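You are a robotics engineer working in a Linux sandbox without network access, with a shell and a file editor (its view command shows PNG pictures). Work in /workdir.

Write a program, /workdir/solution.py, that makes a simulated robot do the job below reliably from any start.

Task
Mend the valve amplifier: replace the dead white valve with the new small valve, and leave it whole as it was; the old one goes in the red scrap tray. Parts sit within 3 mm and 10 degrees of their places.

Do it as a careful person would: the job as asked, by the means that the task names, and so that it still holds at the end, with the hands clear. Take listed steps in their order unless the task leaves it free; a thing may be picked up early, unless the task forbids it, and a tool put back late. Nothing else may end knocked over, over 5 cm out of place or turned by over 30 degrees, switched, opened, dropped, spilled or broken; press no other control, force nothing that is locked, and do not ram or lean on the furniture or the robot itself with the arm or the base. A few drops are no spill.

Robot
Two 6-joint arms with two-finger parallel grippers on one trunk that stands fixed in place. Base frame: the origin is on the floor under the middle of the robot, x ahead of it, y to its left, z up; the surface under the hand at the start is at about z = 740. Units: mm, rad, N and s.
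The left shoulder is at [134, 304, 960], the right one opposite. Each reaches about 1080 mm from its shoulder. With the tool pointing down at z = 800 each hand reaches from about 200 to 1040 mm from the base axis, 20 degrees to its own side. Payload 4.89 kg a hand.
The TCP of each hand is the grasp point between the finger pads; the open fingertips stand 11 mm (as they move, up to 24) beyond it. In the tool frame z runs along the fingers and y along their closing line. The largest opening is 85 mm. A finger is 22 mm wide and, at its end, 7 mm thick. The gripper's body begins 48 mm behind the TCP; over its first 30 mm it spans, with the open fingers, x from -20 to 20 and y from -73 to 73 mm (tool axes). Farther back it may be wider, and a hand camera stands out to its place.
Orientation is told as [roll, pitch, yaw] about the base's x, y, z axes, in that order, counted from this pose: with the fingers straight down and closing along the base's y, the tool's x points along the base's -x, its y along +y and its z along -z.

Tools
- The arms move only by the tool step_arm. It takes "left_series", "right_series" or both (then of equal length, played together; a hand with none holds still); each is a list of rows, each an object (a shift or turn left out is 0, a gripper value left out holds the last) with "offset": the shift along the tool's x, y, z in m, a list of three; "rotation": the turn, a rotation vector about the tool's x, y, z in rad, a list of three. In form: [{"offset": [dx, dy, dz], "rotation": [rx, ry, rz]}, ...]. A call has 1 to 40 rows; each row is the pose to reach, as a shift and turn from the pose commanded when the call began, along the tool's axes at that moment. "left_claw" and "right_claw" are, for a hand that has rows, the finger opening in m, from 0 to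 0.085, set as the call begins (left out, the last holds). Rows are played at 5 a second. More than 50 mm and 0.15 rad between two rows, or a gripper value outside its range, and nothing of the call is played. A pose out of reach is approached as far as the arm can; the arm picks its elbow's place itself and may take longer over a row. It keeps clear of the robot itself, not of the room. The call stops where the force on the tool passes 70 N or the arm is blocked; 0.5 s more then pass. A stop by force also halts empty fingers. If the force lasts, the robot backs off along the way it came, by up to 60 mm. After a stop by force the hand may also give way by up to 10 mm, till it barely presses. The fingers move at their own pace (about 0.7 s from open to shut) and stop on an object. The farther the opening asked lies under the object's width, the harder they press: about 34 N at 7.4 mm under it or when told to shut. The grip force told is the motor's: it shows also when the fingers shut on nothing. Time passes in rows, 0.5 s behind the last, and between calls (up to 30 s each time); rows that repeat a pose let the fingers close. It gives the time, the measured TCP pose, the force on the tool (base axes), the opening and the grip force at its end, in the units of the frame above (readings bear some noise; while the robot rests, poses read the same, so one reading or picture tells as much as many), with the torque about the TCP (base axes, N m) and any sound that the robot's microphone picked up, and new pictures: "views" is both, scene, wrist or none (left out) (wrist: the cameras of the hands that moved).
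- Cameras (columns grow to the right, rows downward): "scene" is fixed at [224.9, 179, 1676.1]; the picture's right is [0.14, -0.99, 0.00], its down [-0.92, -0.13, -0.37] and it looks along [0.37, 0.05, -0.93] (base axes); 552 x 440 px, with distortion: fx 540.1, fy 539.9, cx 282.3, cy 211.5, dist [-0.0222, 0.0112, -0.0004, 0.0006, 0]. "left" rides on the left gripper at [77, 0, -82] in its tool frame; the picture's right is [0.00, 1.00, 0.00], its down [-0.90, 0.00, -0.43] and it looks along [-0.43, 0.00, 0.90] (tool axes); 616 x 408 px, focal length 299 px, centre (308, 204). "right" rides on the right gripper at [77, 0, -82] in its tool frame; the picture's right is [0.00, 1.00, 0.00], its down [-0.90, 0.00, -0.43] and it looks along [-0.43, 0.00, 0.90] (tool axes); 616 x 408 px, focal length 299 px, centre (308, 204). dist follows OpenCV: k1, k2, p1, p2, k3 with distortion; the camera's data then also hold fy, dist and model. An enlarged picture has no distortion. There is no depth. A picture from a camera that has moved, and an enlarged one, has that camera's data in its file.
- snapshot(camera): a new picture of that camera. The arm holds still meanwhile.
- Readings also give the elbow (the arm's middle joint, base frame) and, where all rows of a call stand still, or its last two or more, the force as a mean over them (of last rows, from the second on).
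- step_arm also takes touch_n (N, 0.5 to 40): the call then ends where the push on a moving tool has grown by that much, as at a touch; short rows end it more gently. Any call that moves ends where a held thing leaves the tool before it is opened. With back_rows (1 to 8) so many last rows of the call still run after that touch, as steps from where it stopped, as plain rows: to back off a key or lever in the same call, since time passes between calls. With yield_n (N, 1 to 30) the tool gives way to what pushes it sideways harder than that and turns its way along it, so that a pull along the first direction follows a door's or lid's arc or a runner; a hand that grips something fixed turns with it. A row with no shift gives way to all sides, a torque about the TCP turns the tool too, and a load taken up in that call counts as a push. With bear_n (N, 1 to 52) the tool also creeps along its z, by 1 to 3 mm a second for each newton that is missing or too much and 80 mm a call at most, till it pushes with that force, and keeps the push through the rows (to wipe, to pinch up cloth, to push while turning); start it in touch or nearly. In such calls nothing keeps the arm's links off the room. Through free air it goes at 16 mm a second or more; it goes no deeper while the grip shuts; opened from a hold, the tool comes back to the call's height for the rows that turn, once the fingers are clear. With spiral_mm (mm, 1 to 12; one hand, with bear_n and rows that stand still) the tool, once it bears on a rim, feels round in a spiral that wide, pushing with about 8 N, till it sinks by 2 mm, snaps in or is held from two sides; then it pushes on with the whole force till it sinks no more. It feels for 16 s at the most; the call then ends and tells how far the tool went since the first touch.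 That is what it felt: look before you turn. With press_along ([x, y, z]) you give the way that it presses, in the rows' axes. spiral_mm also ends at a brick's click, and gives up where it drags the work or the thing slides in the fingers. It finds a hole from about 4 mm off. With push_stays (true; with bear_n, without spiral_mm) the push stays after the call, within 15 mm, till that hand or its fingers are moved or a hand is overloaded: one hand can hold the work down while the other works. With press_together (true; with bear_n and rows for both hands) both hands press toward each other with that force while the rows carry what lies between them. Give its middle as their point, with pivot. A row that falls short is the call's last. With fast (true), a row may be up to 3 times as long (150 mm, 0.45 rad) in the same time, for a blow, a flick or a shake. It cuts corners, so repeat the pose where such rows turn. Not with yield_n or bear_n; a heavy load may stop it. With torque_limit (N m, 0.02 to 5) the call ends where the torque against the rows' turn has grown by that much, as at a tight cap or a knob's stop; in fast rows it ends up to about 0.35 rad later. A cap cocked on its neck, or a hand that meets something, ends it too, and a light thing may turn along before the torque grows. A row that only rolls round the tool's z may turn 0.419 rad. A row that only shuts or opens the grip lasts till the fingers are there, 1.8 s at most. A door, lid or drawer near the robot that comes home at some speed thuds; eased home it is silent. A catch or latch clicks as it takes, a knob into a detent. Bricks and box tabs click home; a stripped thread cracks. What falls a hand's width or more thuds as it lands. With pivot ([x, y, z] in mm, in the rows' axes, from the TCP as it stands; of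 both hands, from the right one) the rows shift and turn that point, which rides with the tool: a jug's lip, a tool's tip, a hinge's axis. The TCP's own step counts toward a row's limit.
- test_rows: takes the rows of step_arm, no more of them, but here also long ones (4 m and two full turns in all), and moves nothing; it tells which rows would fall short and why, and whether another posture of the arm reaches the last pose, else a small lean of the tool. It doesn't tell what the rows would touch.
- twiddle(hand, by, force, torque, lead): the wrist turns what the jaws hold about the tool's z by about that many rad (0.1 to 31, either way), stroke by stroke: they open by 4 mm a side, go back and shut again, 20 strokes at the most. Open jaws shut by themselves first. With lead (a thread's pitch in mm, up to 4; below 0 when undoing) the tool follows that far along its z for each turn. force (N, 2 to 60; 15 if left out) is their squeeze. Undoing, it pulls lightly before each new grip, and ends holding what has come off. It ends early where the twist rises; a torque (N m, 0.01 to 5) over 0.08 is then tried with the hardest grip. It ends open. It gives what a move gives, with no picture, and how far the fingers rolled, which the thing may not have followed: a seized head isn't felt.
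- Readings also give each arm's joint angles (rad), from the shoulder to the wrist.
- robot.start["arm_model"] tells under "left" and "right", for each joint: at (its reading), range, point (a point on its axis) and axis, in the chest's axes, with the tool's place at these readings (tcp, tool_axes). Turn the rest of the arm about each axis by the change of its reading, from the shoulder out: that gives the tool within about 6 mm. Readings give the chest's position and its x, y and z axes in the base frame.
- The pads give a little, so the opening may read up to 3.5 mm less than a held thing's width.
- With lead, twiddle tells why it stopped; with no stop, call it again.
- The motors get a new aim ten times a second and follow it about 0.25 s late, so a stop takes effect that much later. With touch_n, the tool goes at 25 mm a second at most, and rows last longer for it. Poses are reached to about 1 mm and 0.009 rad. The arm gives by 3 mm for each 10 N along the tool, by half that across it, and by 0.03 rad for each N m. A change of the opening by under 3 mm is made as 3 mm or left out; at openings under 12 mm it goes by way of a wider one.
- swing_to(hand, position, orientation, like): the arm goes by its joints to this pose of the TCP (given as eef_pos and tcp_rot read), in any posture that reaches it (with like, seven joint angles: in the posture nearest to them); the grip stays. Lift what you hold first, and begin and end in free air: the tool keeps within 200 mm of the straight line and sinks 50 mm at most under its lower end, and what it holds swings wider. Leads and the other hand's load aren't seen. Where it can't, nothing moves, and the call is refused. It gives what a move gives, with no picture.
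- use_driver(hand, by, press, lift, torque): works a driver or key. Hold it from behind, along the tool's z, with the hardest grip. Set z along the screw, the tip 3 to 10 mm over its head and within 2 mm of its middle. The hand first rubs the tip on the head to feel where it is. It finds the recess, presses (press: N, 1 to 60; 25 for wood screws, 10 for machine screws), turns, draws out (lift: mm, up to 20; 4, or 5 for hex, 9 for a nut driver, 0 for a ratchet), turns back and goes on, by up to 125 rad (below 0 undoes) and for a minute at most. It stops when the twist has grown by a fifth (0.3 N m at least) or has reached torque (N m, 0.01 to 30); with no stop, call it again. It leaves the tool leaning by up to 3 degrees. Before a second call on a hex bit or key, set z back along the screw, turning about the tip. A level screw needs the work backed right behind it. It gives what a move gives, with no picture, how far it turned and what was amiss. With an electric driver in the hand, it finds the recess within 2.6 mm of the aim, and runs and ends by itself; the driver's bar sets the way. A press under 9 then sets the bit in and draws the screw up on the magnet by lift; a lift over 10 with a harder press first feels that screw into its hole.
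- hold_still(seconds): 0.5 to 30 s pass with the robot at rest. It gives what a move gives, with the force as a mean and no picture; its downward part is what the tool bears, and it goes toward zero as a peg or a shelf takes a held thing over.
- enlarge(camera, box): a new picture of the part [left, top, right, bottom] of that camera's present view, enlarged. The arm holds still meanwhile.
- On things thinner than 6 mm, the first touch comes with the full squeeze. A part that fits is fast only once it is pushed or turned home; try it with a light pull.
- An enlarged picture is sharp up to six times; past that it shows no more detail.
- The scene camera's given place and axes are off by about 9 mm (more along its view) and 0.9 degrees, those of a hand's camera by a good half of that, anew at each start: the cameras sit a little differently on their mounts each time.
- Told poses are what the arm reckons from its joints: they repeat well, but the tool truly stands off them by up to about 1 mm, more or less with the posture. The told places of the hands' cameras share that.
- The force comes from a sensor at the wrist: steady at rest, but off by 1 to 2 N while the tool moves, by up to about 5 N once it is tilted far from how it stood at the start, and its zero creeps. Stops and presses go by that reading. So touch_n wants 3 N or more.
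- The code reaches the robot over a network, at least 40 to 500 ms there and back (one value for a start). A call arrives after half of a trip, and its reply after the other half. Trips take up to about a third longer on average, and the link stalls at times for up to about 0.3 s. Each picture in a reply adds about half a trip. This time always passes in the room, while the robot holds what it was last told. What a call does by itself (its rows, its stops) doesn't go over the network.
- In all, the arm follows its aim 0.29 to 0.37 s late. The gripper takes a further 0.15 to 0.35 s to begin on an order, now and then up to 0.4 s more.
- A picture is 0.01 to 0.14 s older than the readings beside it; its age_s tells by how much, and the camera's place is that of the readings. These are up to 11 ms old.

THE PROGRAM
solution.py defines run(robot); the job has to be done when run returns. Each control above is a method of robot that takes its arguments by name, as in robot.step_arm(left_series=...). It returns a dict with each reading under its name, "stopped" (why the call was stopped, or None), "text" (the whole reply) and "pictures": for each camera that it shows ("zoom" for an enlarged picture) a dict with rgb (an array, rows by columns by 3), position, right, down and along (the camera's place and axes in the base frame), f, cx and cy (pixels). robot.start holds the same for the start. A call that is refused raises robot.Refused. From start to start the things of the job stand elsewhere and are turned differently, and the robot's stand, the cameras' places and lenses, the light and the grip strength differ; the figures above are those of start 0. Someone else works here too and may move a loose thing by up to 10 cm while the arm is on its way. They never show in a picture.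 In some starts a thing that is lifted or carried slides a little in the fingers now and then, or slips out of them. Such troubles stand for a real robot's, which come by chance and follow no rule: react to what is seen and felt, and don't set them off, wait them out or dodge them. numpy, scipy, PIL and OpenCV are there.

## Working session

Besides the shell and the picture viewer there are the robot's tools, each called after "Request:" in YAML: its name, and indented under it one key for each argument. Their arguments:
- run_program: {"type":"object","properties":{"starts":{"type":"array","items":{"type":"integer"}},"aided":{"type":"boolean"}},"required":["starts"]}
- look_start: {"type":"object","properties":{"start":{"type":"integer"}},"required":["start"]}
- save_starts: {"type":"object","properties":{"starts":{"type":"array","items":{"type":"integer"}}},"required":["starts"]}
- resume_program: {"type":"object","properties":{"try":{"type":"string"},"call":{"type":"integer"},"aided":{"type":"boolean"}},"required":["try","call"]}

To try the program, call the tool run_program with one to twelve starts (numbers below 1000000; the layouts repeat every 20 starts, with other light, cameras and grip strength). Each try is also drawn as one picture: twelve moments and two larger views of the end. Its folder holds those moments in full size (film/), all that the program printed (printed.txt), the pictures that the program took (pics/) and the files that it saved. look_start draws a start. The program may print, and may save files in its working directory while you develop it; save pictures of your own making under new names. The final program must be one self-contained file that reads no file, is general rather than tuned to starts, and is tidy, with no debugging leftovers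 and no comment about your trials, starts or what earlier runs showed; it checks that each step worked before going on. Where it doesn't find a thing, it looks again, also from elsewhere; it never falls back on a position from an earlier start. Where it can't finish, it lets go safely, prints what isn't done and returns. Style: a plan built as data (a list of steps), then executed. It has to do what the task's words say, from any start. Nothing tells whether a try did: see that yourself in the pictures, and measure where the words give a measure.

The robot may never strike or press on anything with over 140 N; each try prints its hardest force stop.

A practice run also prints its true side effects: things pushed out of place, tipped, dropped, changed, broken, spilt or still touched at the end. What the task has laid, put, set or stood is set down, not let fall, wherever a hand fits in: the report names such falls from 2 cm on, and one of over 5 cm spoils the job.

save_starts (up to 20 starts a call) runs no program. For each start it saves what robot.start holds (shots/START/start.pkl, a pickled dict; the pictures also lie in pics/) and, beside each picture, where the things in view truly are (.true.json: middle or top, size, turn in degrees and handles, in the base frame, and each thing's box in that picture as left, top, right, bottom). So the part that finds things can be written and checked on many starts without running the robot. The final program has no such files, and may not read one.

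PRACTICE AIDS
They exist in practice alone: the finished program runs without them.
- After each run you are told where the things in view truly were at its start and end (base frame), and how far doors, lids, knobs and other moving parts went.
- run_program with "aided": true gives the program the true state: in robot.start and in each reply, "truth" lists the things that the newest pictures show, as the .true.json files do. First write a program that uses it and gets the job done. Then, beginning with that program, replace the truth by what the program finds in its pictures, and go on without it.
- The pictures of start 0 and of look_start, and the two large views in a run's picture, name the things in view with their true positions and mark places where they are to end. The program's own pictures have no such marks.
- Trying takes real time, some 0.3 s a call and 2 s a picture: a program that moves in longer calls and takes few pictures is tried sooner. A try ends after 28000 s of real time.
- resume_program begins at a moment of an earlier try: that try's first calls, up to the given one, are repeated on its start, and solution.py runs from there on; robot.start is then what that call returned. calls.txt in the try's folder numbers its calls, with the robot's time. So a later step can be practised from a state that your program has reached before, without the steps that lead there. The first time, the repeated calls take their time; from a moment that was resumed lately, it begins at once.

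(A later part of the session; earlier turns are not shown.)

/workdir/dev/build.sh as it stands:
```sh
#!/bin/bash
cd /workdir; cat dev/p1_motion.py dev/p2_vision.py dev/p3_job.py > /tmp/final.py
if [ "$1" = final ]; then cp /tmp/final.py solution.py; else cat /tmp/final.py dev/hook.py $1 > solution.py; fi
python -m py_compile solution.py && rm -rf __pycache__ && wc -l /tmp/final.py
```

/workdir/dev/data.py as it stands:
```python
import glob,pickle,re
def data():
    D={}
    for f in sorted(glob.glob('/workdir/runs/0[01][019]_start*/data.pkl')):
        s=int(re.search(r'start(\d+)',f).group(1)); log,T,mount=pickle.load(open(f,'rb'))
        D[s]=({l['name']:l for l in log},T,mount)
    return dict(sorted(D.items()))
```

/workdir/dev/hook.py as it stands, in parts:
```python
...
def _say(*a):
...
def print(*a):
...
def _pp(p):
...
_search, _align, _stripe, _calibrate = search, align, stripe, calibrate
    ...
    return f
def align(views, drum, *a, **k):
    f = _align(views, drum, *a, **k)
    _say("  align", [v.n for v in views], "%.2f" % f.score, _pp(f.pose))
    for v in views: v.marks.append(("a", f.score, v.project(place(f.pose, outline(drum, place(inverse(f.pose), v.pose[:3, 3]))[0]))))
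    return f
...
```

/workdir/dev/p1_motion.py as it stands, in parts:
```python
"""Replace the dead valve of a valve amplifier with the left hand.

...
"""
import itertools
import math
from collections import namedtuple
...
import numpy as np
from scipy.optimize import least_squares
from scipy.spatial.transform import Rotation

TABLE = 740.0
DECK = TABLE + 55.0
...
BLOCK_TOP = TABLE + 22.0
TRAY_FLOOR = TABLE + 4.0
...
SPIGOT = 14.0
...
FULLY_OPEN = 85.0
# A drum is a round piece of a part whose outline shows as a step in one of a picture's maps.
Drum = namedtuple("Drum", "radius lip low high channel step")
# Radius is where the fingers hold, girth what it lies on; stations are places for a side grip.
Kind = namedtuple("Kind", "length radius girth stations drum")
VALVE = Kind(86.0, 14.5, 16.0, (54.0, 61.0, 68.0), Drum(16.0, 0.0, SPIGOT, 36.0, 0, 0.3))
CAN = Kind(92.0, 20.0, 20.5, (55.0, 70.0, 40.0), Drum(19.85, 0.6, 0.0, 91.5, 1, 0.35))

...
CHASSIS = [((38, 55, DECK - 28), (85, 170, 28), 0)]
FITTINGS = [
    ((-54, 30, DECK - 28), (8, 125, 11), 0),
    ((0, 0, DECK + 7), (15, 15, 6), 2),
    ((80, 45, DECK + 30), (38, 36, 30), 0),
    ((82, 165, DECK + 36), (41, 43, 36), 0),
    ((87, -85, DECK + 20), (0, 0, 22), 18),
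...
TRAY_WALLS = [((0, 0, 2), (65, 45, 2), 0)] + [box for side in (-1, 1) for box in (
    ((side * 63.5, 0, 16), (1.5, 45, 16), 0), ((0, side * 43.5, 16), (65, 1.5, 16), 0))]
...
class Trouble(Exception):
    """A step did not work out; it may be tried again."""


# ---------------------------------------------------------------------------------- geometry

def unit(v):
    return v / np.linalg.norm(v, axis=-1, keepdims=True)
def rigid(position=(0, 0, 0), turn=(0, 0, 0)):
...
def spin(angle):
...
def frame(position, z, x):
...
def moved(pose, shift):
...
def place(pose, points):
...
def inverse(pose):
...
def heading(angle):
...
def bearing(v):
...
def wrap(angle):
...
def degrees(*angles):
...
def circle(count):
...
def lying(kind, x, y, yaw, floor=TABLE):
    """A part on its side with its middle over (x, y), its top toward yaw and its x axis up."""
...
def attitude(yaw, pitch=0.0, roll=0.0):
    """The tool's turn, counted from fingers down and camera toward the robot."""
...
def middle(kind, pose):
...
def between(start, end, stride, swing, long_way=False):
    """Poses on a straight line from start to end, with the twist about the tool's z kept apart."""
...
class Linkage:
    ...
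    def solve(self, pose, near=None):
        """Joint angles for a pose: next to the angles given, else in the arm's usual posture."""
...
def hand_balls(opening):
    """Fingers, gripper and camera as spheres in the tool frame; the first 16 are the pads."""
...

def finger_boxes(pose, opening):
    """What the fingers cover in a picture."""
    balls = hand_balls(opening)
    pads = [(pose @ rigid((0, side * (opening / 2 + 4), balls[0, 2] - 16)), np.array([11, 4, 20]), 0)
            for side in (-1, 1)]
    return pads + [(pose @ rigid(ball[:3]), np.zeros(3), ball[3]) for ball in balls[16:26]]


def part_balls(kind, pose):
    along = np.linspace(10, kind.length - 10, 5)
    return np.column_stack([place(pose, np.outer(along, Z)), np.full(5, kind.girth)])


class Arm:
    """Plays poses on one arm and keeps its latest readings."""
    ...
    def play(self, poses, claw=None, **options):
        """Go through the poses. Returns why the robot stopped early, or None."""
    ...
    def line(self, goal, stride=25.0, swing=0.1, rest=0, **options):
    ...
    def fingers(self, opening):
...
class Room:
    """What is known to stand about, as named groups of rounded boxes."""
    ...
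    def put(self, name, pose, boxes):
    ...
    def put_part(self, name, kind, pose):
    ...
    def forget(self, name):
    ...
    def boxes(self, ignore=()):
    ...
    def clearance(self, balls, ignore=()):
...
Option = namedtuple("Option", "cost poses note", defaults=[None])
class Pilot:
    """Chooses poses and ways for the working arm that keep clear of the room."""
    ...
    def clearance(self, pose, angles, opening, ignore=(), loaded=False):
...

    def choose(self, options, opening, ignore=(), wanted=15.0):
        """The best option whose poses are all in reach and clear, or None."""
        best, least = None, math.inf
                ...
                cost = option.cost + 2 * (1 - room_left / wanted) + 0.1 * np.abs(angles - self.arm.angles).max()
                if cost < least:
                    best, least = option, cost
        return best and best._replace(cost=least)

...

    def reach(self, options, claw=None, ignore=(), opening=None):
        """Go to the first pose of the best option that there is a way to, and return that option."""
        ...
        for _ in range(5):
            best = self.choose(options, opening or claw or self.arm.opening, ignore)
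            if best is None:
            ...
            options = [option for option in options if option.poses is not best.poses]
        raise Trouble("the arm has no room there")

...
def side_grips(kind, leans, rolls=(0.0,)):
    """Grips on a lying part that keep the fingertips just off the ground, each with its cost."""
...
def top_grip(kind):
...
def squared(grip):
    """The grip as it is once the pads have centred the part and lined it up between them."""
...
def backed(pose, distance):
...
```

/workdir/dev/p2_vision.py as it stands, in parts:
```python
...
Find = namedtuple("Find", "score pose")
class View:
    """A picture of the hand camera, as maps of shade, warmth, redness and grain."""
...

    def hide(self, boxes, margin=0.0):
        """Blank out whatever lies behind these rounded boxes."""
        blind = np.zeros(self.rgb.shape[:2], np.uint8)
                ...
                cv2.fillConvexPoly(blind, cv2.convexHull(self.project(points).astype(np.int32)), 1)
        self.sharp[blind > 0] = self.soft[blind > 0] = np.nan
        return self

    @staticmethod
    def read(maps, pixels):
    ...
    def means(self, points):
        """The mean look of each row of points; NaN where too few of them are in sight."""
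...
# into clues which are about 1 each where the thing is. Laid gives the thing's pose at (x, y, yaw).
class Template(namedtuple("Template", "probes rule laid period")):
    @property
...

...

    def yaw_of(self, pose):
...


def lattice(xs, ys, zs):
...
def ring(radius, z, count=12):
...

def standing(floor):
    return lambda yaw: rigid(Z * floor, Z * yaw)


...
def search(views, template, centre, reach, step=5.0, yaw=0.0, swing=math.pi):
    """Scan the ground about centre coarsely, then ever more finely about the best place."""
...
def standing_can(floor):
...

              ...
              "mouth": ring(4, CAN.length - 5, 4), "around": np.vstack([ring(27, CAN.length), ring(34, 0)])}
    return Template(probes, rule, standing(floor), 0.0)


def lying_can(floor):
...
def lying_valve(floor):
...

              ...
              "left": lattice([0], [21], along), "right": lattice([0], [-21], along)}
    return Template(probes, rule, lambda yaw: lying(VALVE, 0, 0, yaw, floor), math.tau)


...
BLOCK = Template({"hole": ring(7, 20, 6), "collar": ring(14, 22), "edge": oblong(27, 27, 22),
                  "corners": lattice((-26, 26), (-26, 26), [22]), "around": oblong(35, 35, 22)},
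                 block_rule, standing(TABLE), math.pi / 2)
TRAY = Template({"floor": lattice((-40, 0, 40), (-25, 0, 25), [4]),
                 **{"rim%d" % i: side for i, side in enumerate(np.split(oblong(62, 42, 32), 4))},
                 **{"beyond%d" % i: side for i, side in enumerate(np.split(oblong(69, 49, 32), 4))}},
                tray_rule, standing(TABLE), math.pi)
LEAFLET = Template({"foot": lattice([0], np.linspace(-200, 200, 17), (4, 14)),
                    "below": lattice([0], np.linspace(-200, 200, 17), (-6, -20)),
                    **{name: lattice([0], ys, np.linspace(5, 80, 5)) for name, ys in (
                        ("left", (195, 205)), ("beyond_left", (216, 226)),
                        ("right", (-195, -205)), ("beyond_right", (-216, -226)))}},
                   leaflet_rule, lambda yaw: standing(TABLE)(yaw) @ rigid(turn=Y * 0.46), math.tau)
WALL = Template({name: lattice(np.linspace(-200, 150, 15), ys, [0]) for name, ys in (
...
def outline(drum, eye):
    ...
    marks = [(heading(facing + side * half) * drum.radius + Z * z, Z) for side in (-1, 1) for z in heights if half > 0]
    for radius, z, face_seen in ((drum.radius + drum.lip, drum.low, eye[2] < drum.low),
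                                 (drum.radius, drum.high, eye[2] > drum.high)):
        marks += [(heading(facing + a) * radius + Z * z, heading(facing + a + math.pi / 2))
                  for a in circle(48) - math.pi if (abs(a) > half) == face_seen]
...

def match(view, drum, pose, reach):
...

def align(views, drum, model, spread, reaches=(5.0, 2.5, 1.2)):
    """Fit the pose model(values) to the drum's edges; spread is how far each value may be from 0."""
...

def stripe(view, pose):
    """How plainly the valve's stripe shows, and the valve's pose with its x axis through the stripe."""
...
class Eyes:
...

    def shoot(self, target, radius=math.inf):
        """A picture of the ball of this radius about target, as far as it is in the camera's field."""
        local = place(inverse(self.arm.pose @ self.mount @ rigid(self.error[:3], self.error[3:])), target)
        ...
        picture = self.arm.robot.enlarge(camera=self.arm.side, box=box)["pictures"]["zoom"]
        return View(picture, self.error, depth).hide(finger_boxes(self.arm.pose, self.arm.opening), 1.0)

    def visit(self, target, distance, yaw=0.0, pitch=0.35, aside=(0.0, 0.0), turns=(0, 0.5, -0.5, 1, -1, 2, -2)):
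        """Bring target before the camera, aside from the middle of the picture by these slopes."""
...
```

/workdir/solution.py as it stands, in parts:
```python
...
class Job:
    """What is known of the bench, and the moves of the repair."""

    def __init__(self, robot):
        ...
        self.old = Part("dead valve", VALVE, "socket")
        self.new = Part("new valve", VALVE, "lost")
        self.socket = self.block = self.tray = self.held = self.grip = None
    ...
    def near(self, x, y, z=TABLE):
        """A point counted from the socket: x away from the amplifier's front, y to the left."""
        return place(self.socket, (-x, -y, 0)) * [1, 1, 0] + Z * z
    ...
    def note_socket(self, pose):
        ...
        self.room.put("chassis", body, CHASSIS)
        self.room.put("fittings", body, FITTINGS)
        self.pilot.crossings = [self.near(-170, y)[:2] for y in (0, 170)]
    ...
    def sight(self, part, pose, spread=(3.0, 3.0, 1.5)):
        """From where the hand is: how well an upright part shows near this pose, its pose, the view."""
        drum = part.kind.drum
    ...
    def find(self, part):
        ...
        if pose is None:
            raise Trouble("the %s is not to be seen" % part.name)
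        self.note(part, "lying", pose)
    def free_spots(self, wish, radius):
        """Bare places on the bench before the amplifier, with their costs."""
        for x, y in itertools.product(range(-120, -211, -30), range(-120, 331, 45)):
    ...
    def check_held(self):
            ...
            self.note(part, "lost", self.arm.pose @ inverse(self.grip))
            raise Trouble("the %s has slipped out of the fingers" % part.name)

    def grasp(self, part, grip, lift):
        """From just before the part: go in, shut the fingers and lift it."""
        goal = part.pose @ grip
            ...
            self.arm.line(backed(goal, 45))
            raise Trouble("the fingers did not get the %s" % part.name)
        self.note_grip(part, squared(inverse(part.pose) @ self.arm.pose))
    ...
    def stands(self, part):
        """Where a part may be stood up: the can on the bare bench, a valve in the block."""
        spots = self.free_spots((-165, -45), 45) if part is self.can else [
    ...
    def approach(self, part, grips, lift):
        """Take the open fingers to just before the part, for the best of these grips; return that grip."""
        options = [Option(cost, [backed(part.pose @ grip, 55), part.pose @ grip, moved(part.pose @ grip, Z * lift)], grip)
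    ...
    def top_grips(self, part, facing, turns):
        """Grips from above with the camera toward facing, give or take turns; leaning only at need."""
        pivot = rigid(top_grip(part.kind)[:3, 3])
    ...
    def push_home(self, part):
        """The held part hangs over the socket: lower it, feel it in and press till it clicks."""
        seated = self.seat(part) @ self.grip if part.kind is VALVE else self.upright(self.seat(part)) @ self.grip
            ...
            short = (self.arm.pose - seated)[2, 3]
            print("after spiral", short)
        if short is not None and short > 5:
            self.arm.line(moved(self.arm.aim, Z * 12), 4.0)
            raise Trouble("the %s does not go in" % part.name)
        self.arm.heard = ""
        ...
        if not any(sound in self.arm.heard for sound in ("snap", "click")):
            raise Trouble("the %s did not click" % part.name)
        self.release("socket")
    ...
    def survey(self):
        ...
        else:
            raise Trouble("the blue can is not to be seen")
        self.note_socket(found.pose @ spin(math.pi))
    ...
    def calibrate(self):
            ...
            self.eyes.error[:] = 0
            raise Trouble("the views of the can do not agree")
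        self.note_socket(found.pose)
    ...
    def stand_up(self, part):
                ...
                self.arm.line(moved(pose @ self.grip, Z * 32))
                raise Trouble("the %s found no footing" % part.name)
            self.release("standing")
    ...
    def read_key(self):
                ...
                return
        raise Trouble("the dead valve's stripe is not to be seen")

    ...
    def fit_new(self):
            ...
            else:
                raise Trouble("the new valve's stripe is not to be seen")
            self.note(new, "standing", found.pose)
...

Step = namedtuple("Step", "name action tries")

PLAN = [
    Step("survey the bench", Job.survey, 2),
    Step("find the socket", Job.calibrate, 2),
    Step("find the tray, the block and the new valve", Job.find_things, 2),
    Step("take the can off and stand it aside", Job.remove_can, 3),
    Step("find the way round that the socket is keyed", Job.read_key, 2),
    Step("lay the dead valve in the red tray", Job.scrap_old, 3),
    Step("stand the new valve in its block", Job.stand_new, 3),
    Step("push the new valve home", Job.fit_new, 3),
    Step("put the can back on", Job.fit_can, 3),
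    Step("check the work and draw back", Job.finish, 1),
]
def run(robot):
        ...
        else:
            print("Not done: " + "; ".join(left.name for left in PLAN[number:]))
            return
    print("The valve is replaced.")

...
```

View /workdir/pics/m.png

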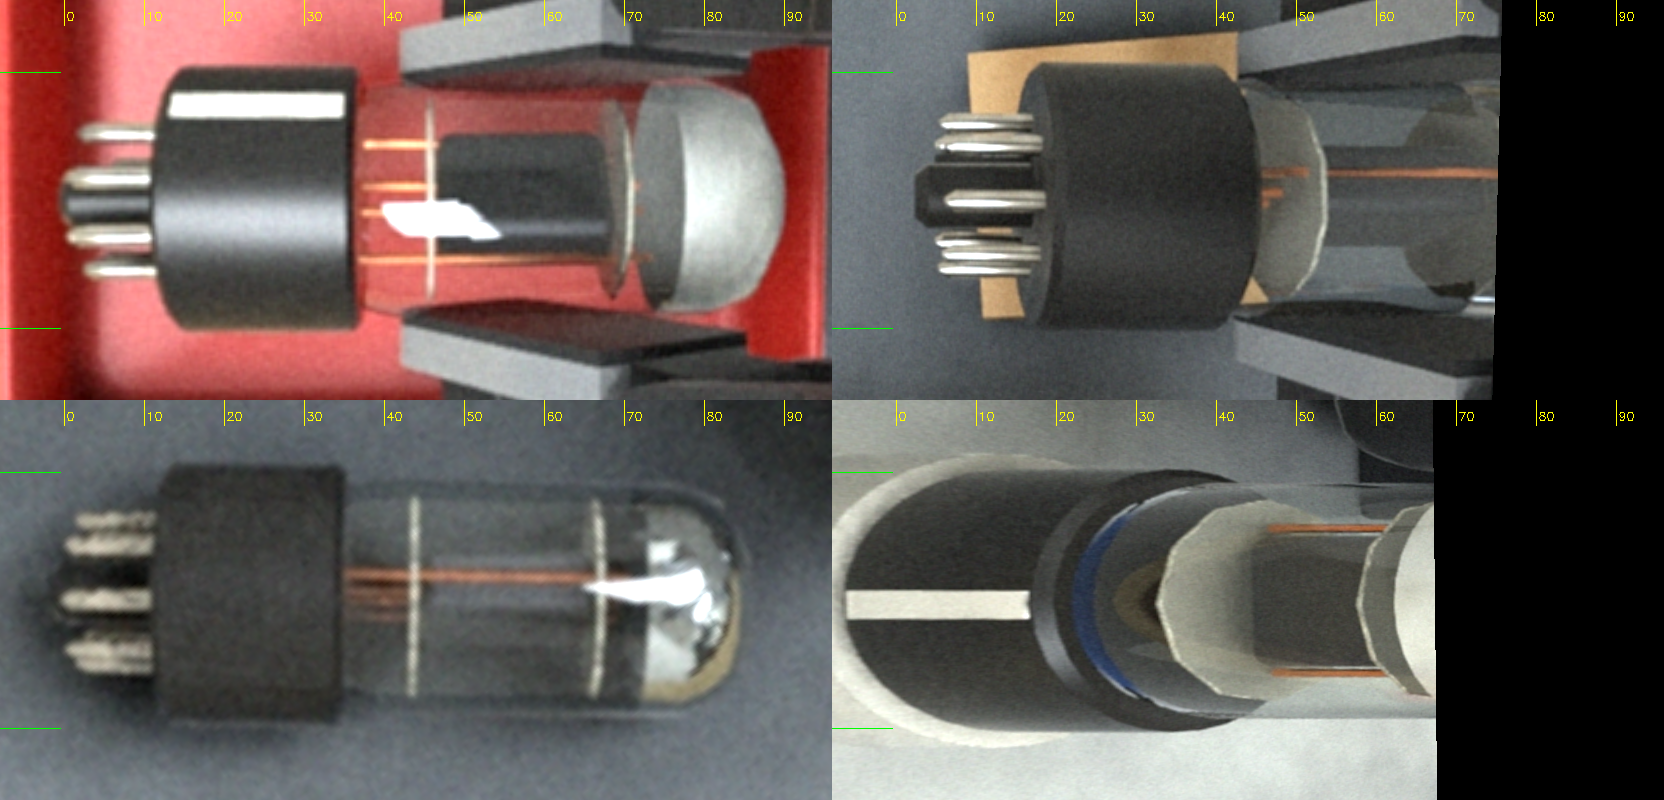

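```bash
cd /workdir && python - <<'E'
s=open('dev/p1_motion.py').read()
s=s.replace('''Drum = namedtuple("Drum", "radius lip low high channel step")''','''Drum = namedtuple("Drum", "radius lip low high is_top channel step")''')
s=s.replace("Drum(16.0, 0.0, SPIGOT, 36.0, 0, 0.3)","Drum(16.0, 0.0, 14.5, 36.5, False, 0, 0.3)").replace("Drum(19.85, 0.6, 0.0, 91.5, 1, 0.35)","Drum(19.85, 0.6, 0.0, 91.7, True, 1, 0.35)")
s=s.replace("from scipy.optimize import least_squares\n","")
s=s.replace('''    def choose(self, options, opening, ignore=(), wanted=15.0):
        """The best option whose poses are all in reach and clear, or None."""''','''    def choose(self, options, opening, ignore=(), sequel=None, wanted=15.0):
        """The best option whose poses are all in reach and clear, or None. Sequel adds to its cost."""''')
s=s.replace('''                if cost < least:
                    best, least = option, cost''','''                if sequel and cost < least:
                    cost += sequel(option.note)
                if cost < least:
                    best, least = option, cost''')
s=s.replace("def reach(self, options, claw=None, ignore=(), opening=None):","def reach(self, options, claw=None, ignore=(), opening=None, sequel=None):")
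s=s.replace("opening or claw or self.arm.opening, ignore)","opening or claw or self.arm.opening, ignore, sequel)")
s=s.replace('''        raise Trouble("the arm has no room there")''','''        raise NoRoom("the arm has no room there")''')
s=s.replace('''    """A step did not work out; it may be tried again."""
''','''    """A step did not work out; it may be tried again."""


class NoRoom(Trouble):
    """None of the poses that would do is in reach and clear."""
''')
a=s.index('def finger_boxes'); b=s.index('def part_balls')
s=s[:a]+'''def finger_boxes(pose, opening):
    """What the fingers cover in a picture: the two pads, then the links."""
    balls = hand_balls(opening)
    pads = [(pose @ rigid((0, side * (opening / 2 + 4), balls[0, 2] - 16)), np.array([11, 4, 20]), 0)
            for side in (-1, 1)]
    return pads + ball_boxes(pose, balls[16:26])


def ball_boxes(pose, balls):
    return [(pose @ rigid(ball[:3]), np.zeros(3), ball[3]) for ball in balls]


'''+s[b:]
open('dev/p1_motion.py','w').write(s)

s=open('dev/p2_vision.py').read()
s=s.replace('''    for radius, z, face_seen in ((drum.radius + drum.lip, drum.low, eye[2] < drum.low),
                                 (drum.radius, drum.high, eye[2] > drum.high)):
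''','''    rims = [(drum.radius + drum.lip, drum.low, eye[2] < drum.low), (drum.radius, drum.high, eye[2] > drum.high)]
    for radius, z, face_seen in rims if drum.is_top or eye[2] < drum.high + 20 else rims[:1]:
''')
s=s.replace("(drum.radius, drum.high, eye[2] > drum.high)]","(drum.radius, drum.high, drum.is_top and eye[2] > drum.high)]")
a=s.index('def align('); b=s.index('def stripe(')
s=s[:a]+'''def settle(misfits, found, values, spread, tolerance):
    """Robust least squares. Each picture's edges count as eight readings that are good to 0.2 mm."""
    trust = np.concatenate([f.weights ** 2 * 8 / max(len(f.weights), 20) / 0.2 ** 2 for f in found])
    for _ in range(5):
        now = misfits(values)
        slope = np.array([misfits(values + 1e-3 * step) - now for step in np.diag(spread)]) / 1e-3
        weights = trust / (1 + (now / tolerance) ** 2)
        values = values - spread * np.linalg.solve(slope * weights @ slope.T + np.eye(len(spread)),
                                                   slope @ (weights * now) + values / spread)
    return values


def align(view, drum, model, spread):
    """Fit the pose model(values) to the drum's edges; spread is how far each value may be from 0."""
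    values = np.zeros(len(spread))
    for reach in (5.0, 2.5, 1.2, 1.2):
        found = match(view, drum, model(values), reach)
        values = settle(lambda v: misfit(view, found, model(v)), [found], values, np.array(spread), 0.3 * reach)
    return Find(agreement(view, found, model(values)), model(values))


def sliding(pose):
    return lambda values: moved(pose, values)


def calibrate(views, can):
    """Find how the camera sits on its mount, and the can's place, from several views of the can."""
    shifts = [(search([view], standing_can(DECK), can[:3, 3], 24, 3).pose - can)[:3, 3] for view in views]
    poses = [align(view, CAN.drum, sliding(moved(can, shift)), (4, 4, 6)).pose for view, shift in zip(views, shifts)]
    values, spread = np.zeros(9), np.array([5, 5, 5, 0.012, 0.012, 0.012, 10, 10, 0.5])

    def misfits(guess):
        pose, mount = moved(can, guess[6:]), rigid(guess[:3], guess[3:6])
        return np.concatenate([misfit(view, f, pose, view.told @ mount) for view, f in zip(views, found)])

    for tolerance in (5.0, 0.6, 0.4):
        found = [match(view, CAN.drum, pose, 1.3) for view, pose in zip(views, poses)]
        values = settle(misfits, found, values, spread, tolerance)
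        views[0].mount_error[:] = values[:6]
        poses = [moved(can, values[6:])] * len(views)
    return Find(float(np.median([agreement(view, f, poses[0]) for view, f in zip(views, found)])), poses[0])


'''+s[b:]
s=s.replace('''    def shoot(self, target, radius=math.inf):''','''    def shoot(self, target, radius=math.inf, own=False):''')
s=s.replace('''        """A picture of the ball of this radius about target, as far as it is in the camera's field."""''','''        """A picture of the ball of this radius about target; own if that is the thing in the hand."""''')
s=s.replace('''        return View(picture, self.error, depth).hide(finger_boxes(self.arm.pose, self.arm.opening), 1.0)''','''        view, fingers = View(picture, self.error, depth), finger_boxes(self.arm.pose, self.arm.opening)
        return view.hide(fingers[:2]) if own else view.hide(fingers + ball_boxes(self.arm.pose, self.pilot.load), 2.0)''')
a=s.index('    def visit(')
s=s[:a]+'''    def visit(self, target, distance, yaw=0.0, pitch=0.35, aside=(0.0, 0.0)):
        """Bring target before the camera, aside from the middle of the picture by these slopes."""
        loaded, options = len(self.pilot.load) > 0, []
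        asides = [(-0.55, -0.25), (0.55, -0.25)] if loaded else [aside]
        for turn, nod, roll, farther, slopes in itertools.product(
                (0, 0.5, -0.5, 1, -1, 2, -2), (0, -0.2, -0.4, -0.65), (0, 0.2, -0.2, 0.4), (1, 1.3), asides):
            tool = attitude(yaw + turn, pitch + nod, roll)
            camera = tool @ self.mount
            ray = camera[:3, :3] @ unit(np.r_[slopes, 1.0])
            pose = moved(tool, target - farther * distance * ray - camera[:3, 3])
            options.append(Option(abs(turn) + 2 * (abs(nod) + abs(roll)) + 4 * (farther - 1), [pose], ray))

        def hidden(ray):
            sight = np.array([[*(target - ray * along), 0.0] for along in np.arange(70, distance, 20)])
            return 3.0 * (self.room.clearance(sight, ("unseen",)) < 12)

        self.pilot.reach(options, None if loaded else FULLY_OPEN, sequel=hidden)
'''
# templates carry their own thresholds and what must stay uncovered
s=s.replace('''class Template(namedtuple("Template", "probes rule laid period")):''','''class Template(namedtuple("Template", "probes rule laid period least", defaults=[0.5])):''')
s=s.replace("lambda yaw: lying(VALVE, 0, 0, yaw, floor), math.tau)","lambda yaw: lying(VALVE, 0, 0, yaw, floor), math.tau, 0.75)")
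s=s.replace("return Template(probes, rule, standing(floor), 0.0)","return Template(probes, rule, standing(floor), 0.0, 0.6)")
open('dev/p2_vision.py','w').write(s)

s=open('dev/hook.py').read()
s=s.replace('''def align(views, drum, *a, **k):
    f = _align(views, drum, *a, **k)
    _say("  align", [v.n for v in views], "%.2f" % f.score, _pp(f.pose))
    for v in views: v.marks''','''def align(v, drum, *a, **k):
    f = _align(v, drum, *a, **k)
    _say("  align", v.n, "%.2f" % f.score, _pp(f.pose))
    v.marks''')
open('dev/hook.py','w').write(s)
E
cat > dev/p3_job.py <<'E'


# ------------------------------------------------------------------------------------- the job

@dataclass(eq=False)
class Part:
    name: str
    kind: Kind
    where: str  # "socket", "loose" (in it, not home), "standing", "lying", "tray", "hand" or "lost"
    pose: np.ndarray = None

    @property
    def gape(self):
        return 2 * self.kind.girth + 16


# A way that a thing may be found: as this template, on these things, within reach of centre.
Haunt = namedtuple("Haunt", "where template shown centre reach", defaults=[(), None, None])


class Job:
    """What is known of the bench, and the moves of the repair."""

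    def __init__(self, robot):
        self.arm, self.spare, self.room = Arm(robot, "left"), Arm(robot, "right"), Room()
        self.pilot = Pilot(self.arm, self.room)
        self.eyes = Eyes(self.pilot)
        self.can = Part("can", CAN, "socket")
        self.old = Part("dead valve", VALVE, "socket")
        self.new = Part("new valve", VALVE, "lost")
        self.socket = self.block = self.tray = self.held = self.grip = None
        self.overviews = []

    # ---- bookkeeping

    def near(self, x, y, z=TABLE):
        """A point counted from the socket: x away from the amplifier's front, y to the left."""
        return place(self.socket, (-x, -y, z - DECK))

    def seat(self, part):
        return moved(self.socket, Z * part.kind.seat)

    def held_pose(self):
        return self.arm.pose @ inverse(self.grip)

    def note(self, part, where, pose=None):
        part.where, part.pose = where, part.pose if pose is None else pose
        self.room.forget(part.name)
        if where not in ("hand", "lost"):
            self.room.put_part(part.name, part.kind, part.pose)
        if self.held is part and where != "hand":
            self.held, self.pilot.load = None, np.zeros((0, 4))

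    def note_grip(self, part, grip):
        self.note(part, "hand")
        self.held, self.grip, self.pilot.load = part, grip, part_balls(part.kind, inverse(grip))

    def note_socket(self, pose):
        self.socket = frame((*pose[:2, 3], DECK), Z, pose[:3, 0])
        body = moved(self.socket, -Z * DECK) @ spin(math.pi)
        self.room.put("chassis", body, CHASSIS)
        self.room.put("fittings", body, FITTINGS)
        self.pilot.crossings = [self.near(-170, y)[:2] for y in (0, 170)]
        for part in (self.can, self.old):
            if part.where == "socket":
                self.note(part, "socket", self.seat(part))

    def note_block(self, pose):
        self.block = pose
        self.room.put("block", pose, [((0, 0, 11), (30, 30, 11), 0)])

    def note_tray(self, pose):
        self.tray = pose
        self.room.put("tray", pose, TRAY_WALLS)

    # ---- looking

    def masked(self, view, shown=()):
        return copy.deepcopy(view).hide(self.room.boxes(("table", "trunk", "wall", "unseen", *shown)), 3.0)

    def glance(self, template, pose, shown, reach=12.0):
        """Look from where the hand is at a thing that ought to be at about this pose."""
        centre = place(pose, template.centre)
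        view = self.masked(self.eyes.shoot(centre, template.size + reach + 10), shown)
        return search([view], template, centre, reach, 3, template.yaw_of(pose), 0.3 if reach < 20 else math.pi)

    def confirm(self, haunt, pose):
        """Go and look closely at a thing that ought to be at about this pose: its pose, or None."""
        self.eyes.visit(place(pose, haunt.template.centre), 240)
        found = self.glance(haunt.template, pose, haunt.shown, 27.0)
        return found.pose if found.score > haunt.template.least else None

    def locate(self, name, haunts, middles):
        """Look for a thing about these points, then from other sides. Returns its haunt and pose."""
        for yaw, around in itertools.product((0.0, 1.0, -1.0), middles):
            with contextlib.suppress(NoRoom):
                self.eyes.visit(around, 300 if self.held else 400, yaw)
                view, finds = self.eyes.shoot(around), []
                for haunt in haunts:
                    seen = self.masked(view, haunt.shown)
                    for _ in range(2):
                        found = search([seen], haunt.template, *(haunt[3:] if haunt.reach else (around, 220)))
                        finds.append((haunt.template.least - found.score, haunt, found.pose))
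                        seen.hide([(found.pose @ rigid(haunt.template.centre), np.zeros(3), 30)])
                for doubt, haunt, pose in sorted(finds, key=lambda find: find[0])[:3]:
                    pose = self.confirm(haunt, pose) if doubt < 0.08 else None
                    if pose is not None:
                        return haunt, pose
        raise Trouble("the %s is not to be seen" % name)

    def refind(self, name, haunt, last, usual):
        self.room.forget(name)
        pose = None if last is None else self.confirm(haunt, last)
        return pose if pose is not None else self.locate(name, [haunt], [usual if last is None else last[:3, 3]])[1]

    def find_block(self):
        self.note_block(self.refind("block", Haunt("", BLOCK), self.block, self.near(20, 300)))

    def find_tray(self):
        self.note_tray(self.refind("tray", Haunt("", TRAY, [self.old.name]), self.tray, self.near(20, -190)))

    def haunts(self, part):
        deck = (["chassis"], self.near(38, 55), (85, 170))
        if part is self.can:
            return [Haunt("standing", standing_can(TABLE)), Haunt("standing", standing_can(DECK), *deck),
                    Haunt("lying", lying_can(TABLE)), Haunt("lying", lying_can(DECK), *deck)]
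        tray = [Haunt("tray", lying_valve(TRAY_FLOOR), ["tray"], self.tray[:3, 3], 50)] if part is self.old else []
        return tray + [Haunt("lying", lying_valve(TABLE)), Haunt("lying", lying_valve(DECK), *deck)]

    def find(self, part):
        """Look for a part: where it was last, then all over the bench."""
        last, haunts = part.pose, self.haunts(part)
        same = [haunt for haunt in haunts if haunt.where == part.where
                and abs(haunt.template.laid(0)[2, 3] - last[2, 3]) < 10]
        self.note(part, "lost")
        pose = self.confirm(same[0], last) if same else None
        if pose is not None:
            return self.note(part, same[0].where, pose)
        middles = [self.near(0, 280), self.near(-120, 40), self.near(60, -130)]
        if last is not None:
            middles.insert(0, np.r_[middle(part.kind, last)[:2], TABLE])
        haunt, pose = self.locate(part.name, haunts, middles)
        self.note(part, haunt.where, pose)

    def portrait(self, part, pose, own=False):
        drum = part.kind.drum
        return self.eyes.shoot(place(pose, Z * (drum.low + drum.high) / 2), (drum.high - drum.low) * 0.6 + 22, own)

    def sight(self, part, pose, spread=(3.0, 3.0, 0.5)):
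        """From where the hand is: how well an upright part shows near this pose, its pose, the view."""
        view = self.portrait(part, pose)
        return (*align(view, part.kind.drum, sliding(pose), spread), view)

    def inspect(self, spread=(0.6, 0.4, 5.0, 0.02), slides=(0, -7, 7, -14, -21)):
        """Measure how the held part sits in the fingers, which it may have slid through."""
        part, tool, inside = self.held, self.arm.pose, inverse(self.grip)
        view, best = self.portrait(part, self.held_pose(), True), Find(0.3, None)
        for slide in slides:
            found = align(view, part.kind.drum, lambda v: tool @ rigid(v[:3] * [1, 1, 0], Y * v[3])
                          @ inside @ rigid(Z * (slide + v[2])), spread)
            if found.score > best.score + 0.08:
                best = found
        if best.pose is not None:
            self.note_grip(part, inverse(best.pose) @ tool)
        return view

    def free_spots(self, wish, radius):
        """Bare places on the bench before the amplifier, with their costs."""
        for x, y in itertools.product(range(-120, -211, -30), range(-135, 331, 45)):
            spot = self.near(x, y)
            probes = (spot + lattice(*[np.linspace(-radius, radius, 7)] * 2, [0]))[None]
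            bare = any(view.means(probes).grain[0] < 0.02 for view in self.overviews)
            if bare and self.room.clearance(np.array([[*spot, radius]]), ("table",)) > 0:
                yield math.hypot(x - wish[0], y - wish[1]) / 100, spot

    # ---- places and grips, as lists of (cost, pose)

    def stands(self, part):
        """Where a part may be stood up: the can on the bare bench, a valve in the block."""
        spots = sorted(self.free_spots((-165, -45), 45), key=lambda spot: spot[0])[:6] if part is self.can else [
            (0.0, self.block[:3, 3] + Z * (BLOCK_TOP - SPIGOT - TABLE))]
        return [(cost, rigid(spot, Z * yaw)) for cost, spot in spots for yaw in circle(24)]

    def beds(self):
        """Where the dead valve may be laid in the tray."""
        yaw, (x, y) = bearing(self.tray[:3, 0]), self.tray[:2, 3]
        return [(abs(turn), lying(VALVE, x, y, yaw + half + turn, TRAY_FLOOR))
                for half in (0, math.pi) for turn in degrees(0, 12, -12, 24, -24)]

    @staticmethod
    def placings(places, grip, hover):
        """Options to put a part down with this grip; a lying one is rolled till the hand is on top."""
        for cost, pose in places:
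            if pose[2, 2] < 0.5:
                pose = pose @ spin(-bearing(-grip[:3, 2]))
            yield Option(cost, [moved(pose @ grip, Z * hover), pose @ grip, backed(pose @ grip, 55)], pose)

    def sequel(self, part, places):
        """A function that tells what it costs to put the part at one of these places with a grip."""
        known = {}

        def cost(grip):
            key = tuple(np.round(grip[2, [0, 2, 3]], 1))
            if key not in known:
                best = self.pilot.choose(self.placings(places, grip, 40), part.gape - 6, (part.name,))
                known[key] = best.cost if best else math.inf
            return known[key]

        return cost

    @staticmethod
    def top_grips(part, facing, turns):
        """Grips from above with the camera toward facing, give or take turns; leaning only at need."""
        pivot = rigid(top_grip(part.kind)[:3, 3])
        for turn, lean, way in itertools.product(turns, degrees(0, 4, 8, 12), circle(4)):
            if lean or not way:
                tilt = pivot @ rigid(turn=heading(way) * lean) @ inverse(pivot)
                yield (abs(turn) + lean * (6 if way % math.pi else 12),
                       spin(facing + turn - bearing(part.pose[:3, 0])) @ tilt @ top_grip(part.kind))

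    # ---- handling

    def approach(self, part, grips, lift, sequel=None):
        """Take the open fingers to just before the part, for the best of these grips; return that grip."""
        options = [Option(cost, [backed(part.pose @ grip, 55), part.pose @ grip, moved(part.pose @ grip, Z * lift)], grip)
                   for cost, grip in grips]
        inside = (self.old.name, self.new.name) if part is self.can and part.where in ("socket", "loose") else ()
        return self.pilot.reach(options, part.gape, (part.name, *inside), sequel=sequel).note

    def grasp(self, part, grip, lift):
        """From just before the part: go in, shut the fingers and lift it."""
        goal, upright = part.pose @ grip, part.pose[2, 2] > 0.5
        self.arm.line(backed(goal, 40), rest=1)
        blocked = self.arm.line(goal, 5.0, touch_n=10)
        if not blocked:
            self.arm.fingers(2 * part.kind.radius - 10)
        if blocked or not 2 * part.kind.radius - 4 < self.arm.opening < 2 * part.kind.girth + 4:
            self.arm.fingers(part.gape)
            self.arm.line(backed(goal, 55), 10.0)
            raise Trouble("the fingers did not get the %s" % part.name)
        self.note_grip(part, squared(inverse(part.pose) @ self.arm.pose))
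        self.inspect((2.0, 0.7, 0.4, 0.02) if upright else (1.0, 0.7, 3.0, 0.03), [0])
        loose = moved(self.arm.aim, Z * 16)
        self.arm.play(between(self.arm.aim, loose, 2.5, 0.1) + between(loose, moved(self.arm.aim, Z * lift), 12, 0.1))
        self.check_held()

    def check_held(self):
        part = self.held
        if part and self.arm.opening < 2 * part.kind.radius - 5:
            self.note(part, "lost", self.held_pose())
            raise Trouble("the %s has slipped out of the fingers" % part.name)

    def carry(self, places, hover, ignore=()):
        """Bring the held part over the best of these places; return that place."""
        try:
            return self.pilot.reach(self.placings(places, self.grip, hover), None, ignore, self.held.gape - 6).note
        finally:
            self.check_held()

    def feel_down(self, goal, beyond):
        """Go down to goal and on, slowly at the end. Returns how far short of goal it touched, or None."""
        slow = moved(goal, Z * 4)
        rows = between(self.arm.aim, slow, 4.0, 0.05) + between(slow, moved(goal, -Z * beyond), 1.3, 0.05)
        touched = self.arm.play(rows, touch_n=5)
        self.check_held()
        return float((self.arm.pose - goal)[2, 3]) if touched else None

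    def set_down(self, pose, where):
        """The held part hangs over its place: lower it till it rests there, and let go."""
        self.inspect()
        goal = pose @ self.grip
        self.arm.line(moved(goal, Z * min(24.0, (self.arm.aim - goal)[2, 3])), rest=1)
        short = self.feel_down(goal, 12.0)
        print("set down short", short)
        if short is None or short > 8:
            self.arm.line(moved(goal, Z * 35), 10.0)
            raise Trouble("the %s found no footing" % self.held.name)
        self.release(where, pose)

    def release(self, where, pose):
        part = self.held
        self.arm.fingers(part.gape - 6)
        self.note(part, where, pose)
        self.arm.line(backed(self.arm.aim, 55), 10.0, rest=1)

    def pick_up(self, part, places):
        """Pick a lying part up so that the hand can put it at one of these places."""
        rolls = degrees(0, 8, -8, 16, -16, 24, -24)
        try:
            grips = side_grips(part.kind, degrees(35, 45, 27, 19, 11), rolls)
            grip, fit = self.approach(part, grips, 40, self.sequel(part, places)), True
        except NoRoom:
            grips = side_grips(part.kind, degrees(0, 12, -12, 24, -24, 36, -36, 46, -46), rolls)
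            grip, fit = self.approach(part, grips, 40), False
        template = (lying_valve if part.kind is VALVE else lying_can)(part.pose[2, 3] - part.kind.girth)
        seen = self.glance(template, part.pose, (part.name, "chassis"))
        if seen.score < 0.45 or np.linalg.norm(middle(part.kind, seen.pose) - middle(part.kind, part.pose)) > 8:
            raise Trouble("the %s is not where it was" % part.name)
        self.grasp(part, grip, 40)
        if not fit:
            spots = sorted(self.free_spots((-165, 180), 70), key=lambda spot: spot[0])[:5]
            self.set_down(self.carry([(cost + 0.1 * abs(wrap(yaw)), lying(part.kind, *spot[:2], yaw))
                                      for cost, spot in spots for yaw in circle(12)], 35), "lying")

    def stand_up(self, part):
        """Get a part that is lying, lost or in the hand to stand."""
        for _ in range(2):
            if part.where in ("lost", "lying"):
                self.find(part)
            if part.where == "lying":
                self.pick_up(part, self.stands(part))
        if part.where == "hand":
            now = bearing(self.held_pose()[:3, 0])
            pose = self.carry([(cost + 0.2 * abs(wrap(bearing(pose[:3, 0]) - now)), pose)
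                               for cost, pose in self.stands(part)], 35)
            if part is not self.can and self.glance(BLOCK, self.block, ["block"]).score < 0.3:
                self.find_block()
                raise Trouble("the block is not where it was")
            self.set_down(pose, "standing")

    def press(self, force, rows=3, **options):
        self.arm.play([self.arm.aim] * rows, bear_n=force, press_along=(-self.arm.aim[2, :3]).tolist(), **options)
        self.check_held()

    def push_home(self, part):
        """The held part hangs over the socket: lower it, feel it in and press till it clicks."""
        seated = self.seat(part) @ self.grip
        short = self.feel_down(seated, 5.0)
        print("short", short)
        if short is not None and short > 6:
            self.press(6, spiral_mm=4)
            short = (self.arm.pose - seated)[2, 3]
            print("after spiral", short)
        if short is not None and short > 6:
            self.arm.line(moved(self.arm.aim, Z * 12), 4.0)
            raise Trouble("the %s does not go in" % part.name)
        self.arm.heard = ""
        self.press(30, 6)
        print("pushed", (self.arm.pose - seated)[2, 3], self.arm.heard)
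        if not any(sound in self.arm.heard for sound in ("snap", "click")):
            raise Trouble("the %s did not click" % part.name)
        self.release("socket", self.seat(part))

    # ---- the steps

    def survey(self):
        self.spare.line(moved(attitude(0), (420, -350, 1100)), 45, 0.14)
        self.room.put("unseen", np.eye(4), [((900, 200, TABLE), (600, 600, 265), 0)])
        for x, y in ((680, 170), (800, 170), (560, 170), (680, 0), (680, 300)):
            around = np.array([x, y, TABLE])
            self.eyes.visit(around, 470, pitch=0.25)
            self.overviews = [self.eyes.shoot(around)]
            found = search(self.overviews, standing_can(DECK), around, 280, 4)
            if found.score > 0.55:
                break
        else:
            raise Trouble("the blue can is not to be seen")
        self.note_socket(found.pose @ spin(math.pi))
        for x, y in ((90, -90), (40, 250)):
            self.eyes.visit(self.near(x, y), 430)
            self.overviews.append(self.eyes.shoot(self.near(x, y)))
        views = [self.masked(view) for view in self.overviews]
        wall = search(views[-1:], WALL, self.near(0, 500), (0, 220), 4, 0, 0.1)
        leaflet = search(views, LEAFLET, self.near(220, 60), (100, 200), 8, 0, 0.3)
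        if wall.score > 0.4:
            self.room.put("wall", wall.pose, [((0, 500, 0), (2000, 500, 2000), 0)])
        self.room.put("leaflet", leaflet.pose, [((10, 0, 148), (12, 214, 152), 0)])
        self.room.forget("unseen")

    def calibrate(self):
        views, target = [], self.near(0, 0, DECK + 60)
        for yaw, pitch, distance, aside in (
                (1.5, 0, 175, (0, 0)), (0.4, 0.1, 230, (0.65, -0.1)), (0, -0.1, 300, (0, -0.3)),
                (-0.4, 0.1, 230, (-0.65, -0.1)), (-1.5, 0, 175, (0, 0)), (0, 0, 175, (0, 0))):
            self.eyes.visit(target, distance, yaw, pitch, aside)
            views.append(self.eyes.shoot(target, 65))
        found = calibrate(views, self.seat(self.can))
        if found.score < 0.6:
            self.eyes.error[:] = 0
            raise Trouble("the views of the can do not agree")
        self.note_socket(found.pose)

    def find_things(self):
        right, left = self.overviews[-2:]
        block = search([self.masked(left)], BLOCK, self.near(0, 300), (250, 170))
        tray = search([self.masked(right)], TRAY, self.near(0, -190), (250, 150))
        self.note_block(block.pose) if block.score > BLOCK.least else self.find_block()
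        self.note_tray(tray.pose) if tray.score > TRAY.least else self.find_tray()
        valve = search([self.masked(left)], lying_valve(TABLE), self.near(0, 250), (280, 220))
        self.note(self.new, "lying", valve.pose) if valve.score > 0.8 else self.find(self.new)

    def remove_can(self):
        can = self.can
        if can.where == "socket":
            grip = self.approach(can, self.top_grips(can, bearing(self.socket[:3, 0]), degrees(0, 20, -20)), 100)
            self.grasp(can, grip, 100)
        self.stand_up(can)

    def read_key(self):
        old = self.old
        for yaw in degrees(0, 30, -30, 120, -120):
            self.eyes.visit(place(old.pose, Z * 25), 170, yaw, -0.25)
            score, pose, view = self.sight(old, self.seat(old), (1.0, 1.0, 1.0))
            found = stripe(view, pose)
            if score > 0.4 and found.score > 0.5:
                return self.note_socket(frame(self.socket[:3, 3], Z, found.pose[:3, 0]))
        raise Trouble("the dead valve's stripe is not to be seen")

    def scrap_old(self):
        old = self.old
        if old.where != "hand":
            self.find_tray()
        if old.where == "socket":
            grips = [(cost + 0.2 * abs(wrap(yaw)), spin(yaw) @ grip) for yaw in circle(18)
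                     for cost, grip in side_grips(VALVE, degrees(35, 28, 42, 20, 12))]
            self.grasp(old, self.approach(old, grips, 25, self.sequel(old, self.beds())), 25)
        for _ in range(2):
            if old.where in ("lost", "lying"):
                self.find(old)
            if old.where == "lying":
                self.pick_up(old, self.beds())
        if old.where == "hand":
            pose = self.carry(self.beds(), 45)
            if self.glance(TRAY, self.tray, ["tray"]).score < 0.35:
                self.find_tray()
                raise Trouble("the tray is not where it was")
            self.set_down(pose, "tray")
            self.find(old)
        if old.where != "tray":
            raise Trouble("the dead valve is not in the tray")

    def stand_new(self):
        if self.new.where != "hand":
            self.find_block()
        self.stand_up(self.new)

    def fit_new(self):
        new = self.new
        if new.where != "hand":
            self.stand_up(new)
            for yaw in degrees(180, 290, 70, 235, 125, 0):
                self.approach(new, self.top_grips(new, yaw, degrees(0, 20, -20, 40, -40)), 30)
                score, pose, view = self.sight(new, new.pose)
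                found = stripe(view, pose)
                if score > 0.4 and found.score > 0.5:
                    break
            else:
                raise Trouble("the new valve's stripe is not to be seen")
            self.note(new, "standing", found.pose)
            turns = degrees(0, 15, -15, 30, -30, 45, -45)
            grip = self.approach(new, self.top_grips(new, bearing(new.pose[:3, 0]), turns), 30)
            score, pose, view = self.sight(new, new.pose)
            self.note(new, "standing", pose)
            self.grasp(new, grip, 30)
        self.carry([(0.0, self.seat(new))], 30)
        for _ in range(3):
            view = self.inspect()
            found = stripe(view, self.held_pose())
            if found.score > 0.5:
                self.note_grip(new, inverse(found.pose) @ self.arm.pose)
            hover = moved(self.seat(new), Z * 20)
            if np.abs(place(self.held_pose(), ring(16, 0)) - place(hover, ring(16, 0)))[:, :2].max() < 0.5:
                break
            self.arm.line(hover @ self.grip, rest=2)
        self.push_home(new)

    def fit_can(self):
        can = self.can
        if can.where != "hand":
            self.stand_up(can)
            turns = degrees(0, 20, -20, 45, -45, 90, -90)
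            grip = self.approach(can, self.top_grips(can, bearing(can.pose[:3, 0]), turns), 30)
            score, pose, view = self.sight(can, can.pose)
            if score < 0.5:
                self.note(can, "lost")
                raise Trouble("the can is not where it was")
            self.note(can, "standing", pose)
            self.grasp(can, grip, 30)
        seat = self.carry([(0.0, self.seat(can))], 105, (self.new.name,))
        self.inspect()
        self.arm.line(moved(seat @ self.grip, Z * 94), rest=1)
        self.arm.line(moved(seat @ self.grip, Z * 22), 5.0, rest=2, touch_n=6)
        self.inspect()
        self.arm.line(moved(seat @ self.grip, Z * 20), rest=1)
        self.push_home(can)

    def finish(self):
        self.eyes.visit(self.near(0, 0, DECK + 60), 260, pitch=0.0)
        score, pose, _ = self.sight(self.can, self.seat(self.can), (2, 2, 5))
        print("can", score, (pose - self.socket)[:3, 3])


Step = namedtuple("Step", "name action tries")

PLAN = [
    Step("survey the bench", Job.survey, 2),
    Step("find the socket", Job.calibrate, 2),
    Step("find the tray, the block and the new valve", Job.find_things, 2),
    Step("take the can off and stand it aside", Job.remove_can, 2),
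    Step("find the way round that the socket is keyed", Job.read_key, 2),
    Step("lay the dead valve in the red tray", Job.scrap_old, 2),
    Step("stand the new valve in its block", Job.stand_new, 2),
    Step("push the new valve home", Job.fit_new, 2),
    Step("put the can back on", Job.fit_can, 2),
    Step("check the work and draw back", Job.finish, 1),
]


def run(robot):
    job = Job(robot)
    for number, step in enumerate(PLAN):
        for _ in range(step.tries):
            try:
                step.action(job)
                break
            except Trouble as trouble:
                print("%s: %s" % (step.name, trouble))
        else:
            print("Not done: " + "; ".join(left.name for left in PLAN[number:]))
            return
    print("The valve is replaced.")
E
python - <<'E'
s=open('/workdir/dev/p1_motion.py').read()
s=s.replace("import itertools\n","import contextlib\nimport copy\nimport itertools\n")
s=s.replace('''Kind = namedtuple("Kind", "length radius girth stations drum")''','''# Seat is the height of its foot over the deck when it is home.
Kind = namedtuple("Kind", "length radius girth seat stations drum")''').replace("16.0, (54.0","16.0, 1.0, (54.0").replace("20.5, (55.0","20.5, 0.0, (55.0")
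open('/workdir/dev/p1_motion.py','w').write(s)
s=open('/workdir/dev/p3_job.py').read()
s=s.replace("return copy.deepcopy(view).hide(","return view.without(")
open('/workdir/dev/p3_job.py','w').write(s)
s=open('/workdir/dev/p2_vision.py').read()
s=s.replace('''    def hide(self, boxes, margin=0.0):
        """Blank out whatever lies behind these rounded boxes."""''','''    def without(self, boxes, margin=0.0):
        """This view with all that these rounded boxes cover blanked out."""''')
s=s.replace('''        self.sharp[blind > 0] = self.soft[blind > 0] = np.nan
        return self
''','''        view = copy.copy(self)
        view.sharp, view.soft = (np.where(blind[..., None], np.float32("nan"), m) for m in (self.sharp, self.soft))
        return view
''')
s=s.replace("view.hide(fingers[:2]) if own else view.hide(fingers + ball_boxes(self.arm.pose, self.pilot.load), 2.0)","view.without(fingers[:2] if own else fingers + ball_boxes(self.arm.pose, self.pilot.load), 0 if own else 2)")
open('/workdir/dev/p2_vision.py','w').write(s)
s=open('/workdir/dev/p3_job.py').read()
s=s.replace("seen.hide([","seen = seen.without([")
open('/workdir/dev/p3_job.py','w').write(s)
E
sed -i 's/w.hide(/w.without(/' dev/load.py; dev/build.sh
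```

```text
1329 /tmp/final.py
```

Request:
run_program:
  starts: [0]
  aided: true

```text
start 0: the program ran to its end; ended at 209 s after 109 calls; force stops 0; side effects: none; picture: runs/014_start0/film.png
truly, at the start (base frame, mm): big power valve middle [575.0, 332.0, 848.0], turned -90.0 degrees; big power valve middle [575.0, 392.0, 848.0], turned -90.0 degrees; new small valve middle [561.0, 504.0, 756.0], turned -46.0 degrees; blue shielding can middle [575.0, 215.0, 841.0], turned -90.0 degrees; dead white valve middle [575.0, 215.0, 839.0], turned -90.0 degrees; scrap tray top [541.0, 18.0, 744.0], turned -101.0 degrees; red scrap tray middle [541.0, 18.0, 756.0], turned -101.0 degrees; yellow jack plug middle [588.0, -93.0, 747.0], turned 179.0 degrees; red jack plug middle [544.0, -111.0, 747.0], turned 179.0 degrees; green jack plug middle [632.0, -109.0, 747.0], turned 179.0 degrees; purple jack plug middle [676.0, -99.0, 747.0], turned 179.0 degrees; valve amplifier chassis middle [606.0, 270.0, 803.0], turned -90.0 degrees; valve block middle [705.0, 522.0, 751.0], turned -90.0 degrees
truly, at the end (base frame, mm): big power valve middle [575.0, 332.0, 848.0], turned -90.0 degrees; big power valve middle [575.0, 392.0, 848.0], turned -90.0 degrees; new small valve middle [575.0, 215.0, 839.0], turned -90.0 degrees; blue shielding can middle [575.0, 215.0, 841.0], turned -90.0 degrees; dead white valve middle [541.0, 10.0, 760.0], turned -98.0 degrees; scrap tray top [541.0, 18.0, 744.0], turned -101.0 degrees; valve amplifier chassis middle [606.0, 270.0, 803.0], turned -90.0 degrees; red scrap tray middle [541.0, 18.0, 756.0], turned -101.0 degrees; valve leaflet middle [885.0, 291.0, 873.0], turned -89.0 degrees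; yellow jack plug middle [588.0, -93.0, 747.0], turned 179.0 degrees; red jack plug middle [544.0, -111.0, 747.0], turned 179.0 degrees; green jack plug middle [632.0, -109.0, 747.0], turned 179.0 degrees; valve block middle [705.0, 522.0, 751.0], turned -90.0 degrees; purple jack plug middle [676.0, -99.0, 747.0], turned 179.0 degrees
set down short 0.262700844472306
set down short -0.6248604944385079
set down short 1.2370379839289853
short 3.609086757923478
pushed 2.30908675792341  snap
short 1.5676812000032214
pushed -5.032318799996801  snap
can 0.9102923274040222 [ 1.1 -0.  -1.5]
The valve is replaced.
```

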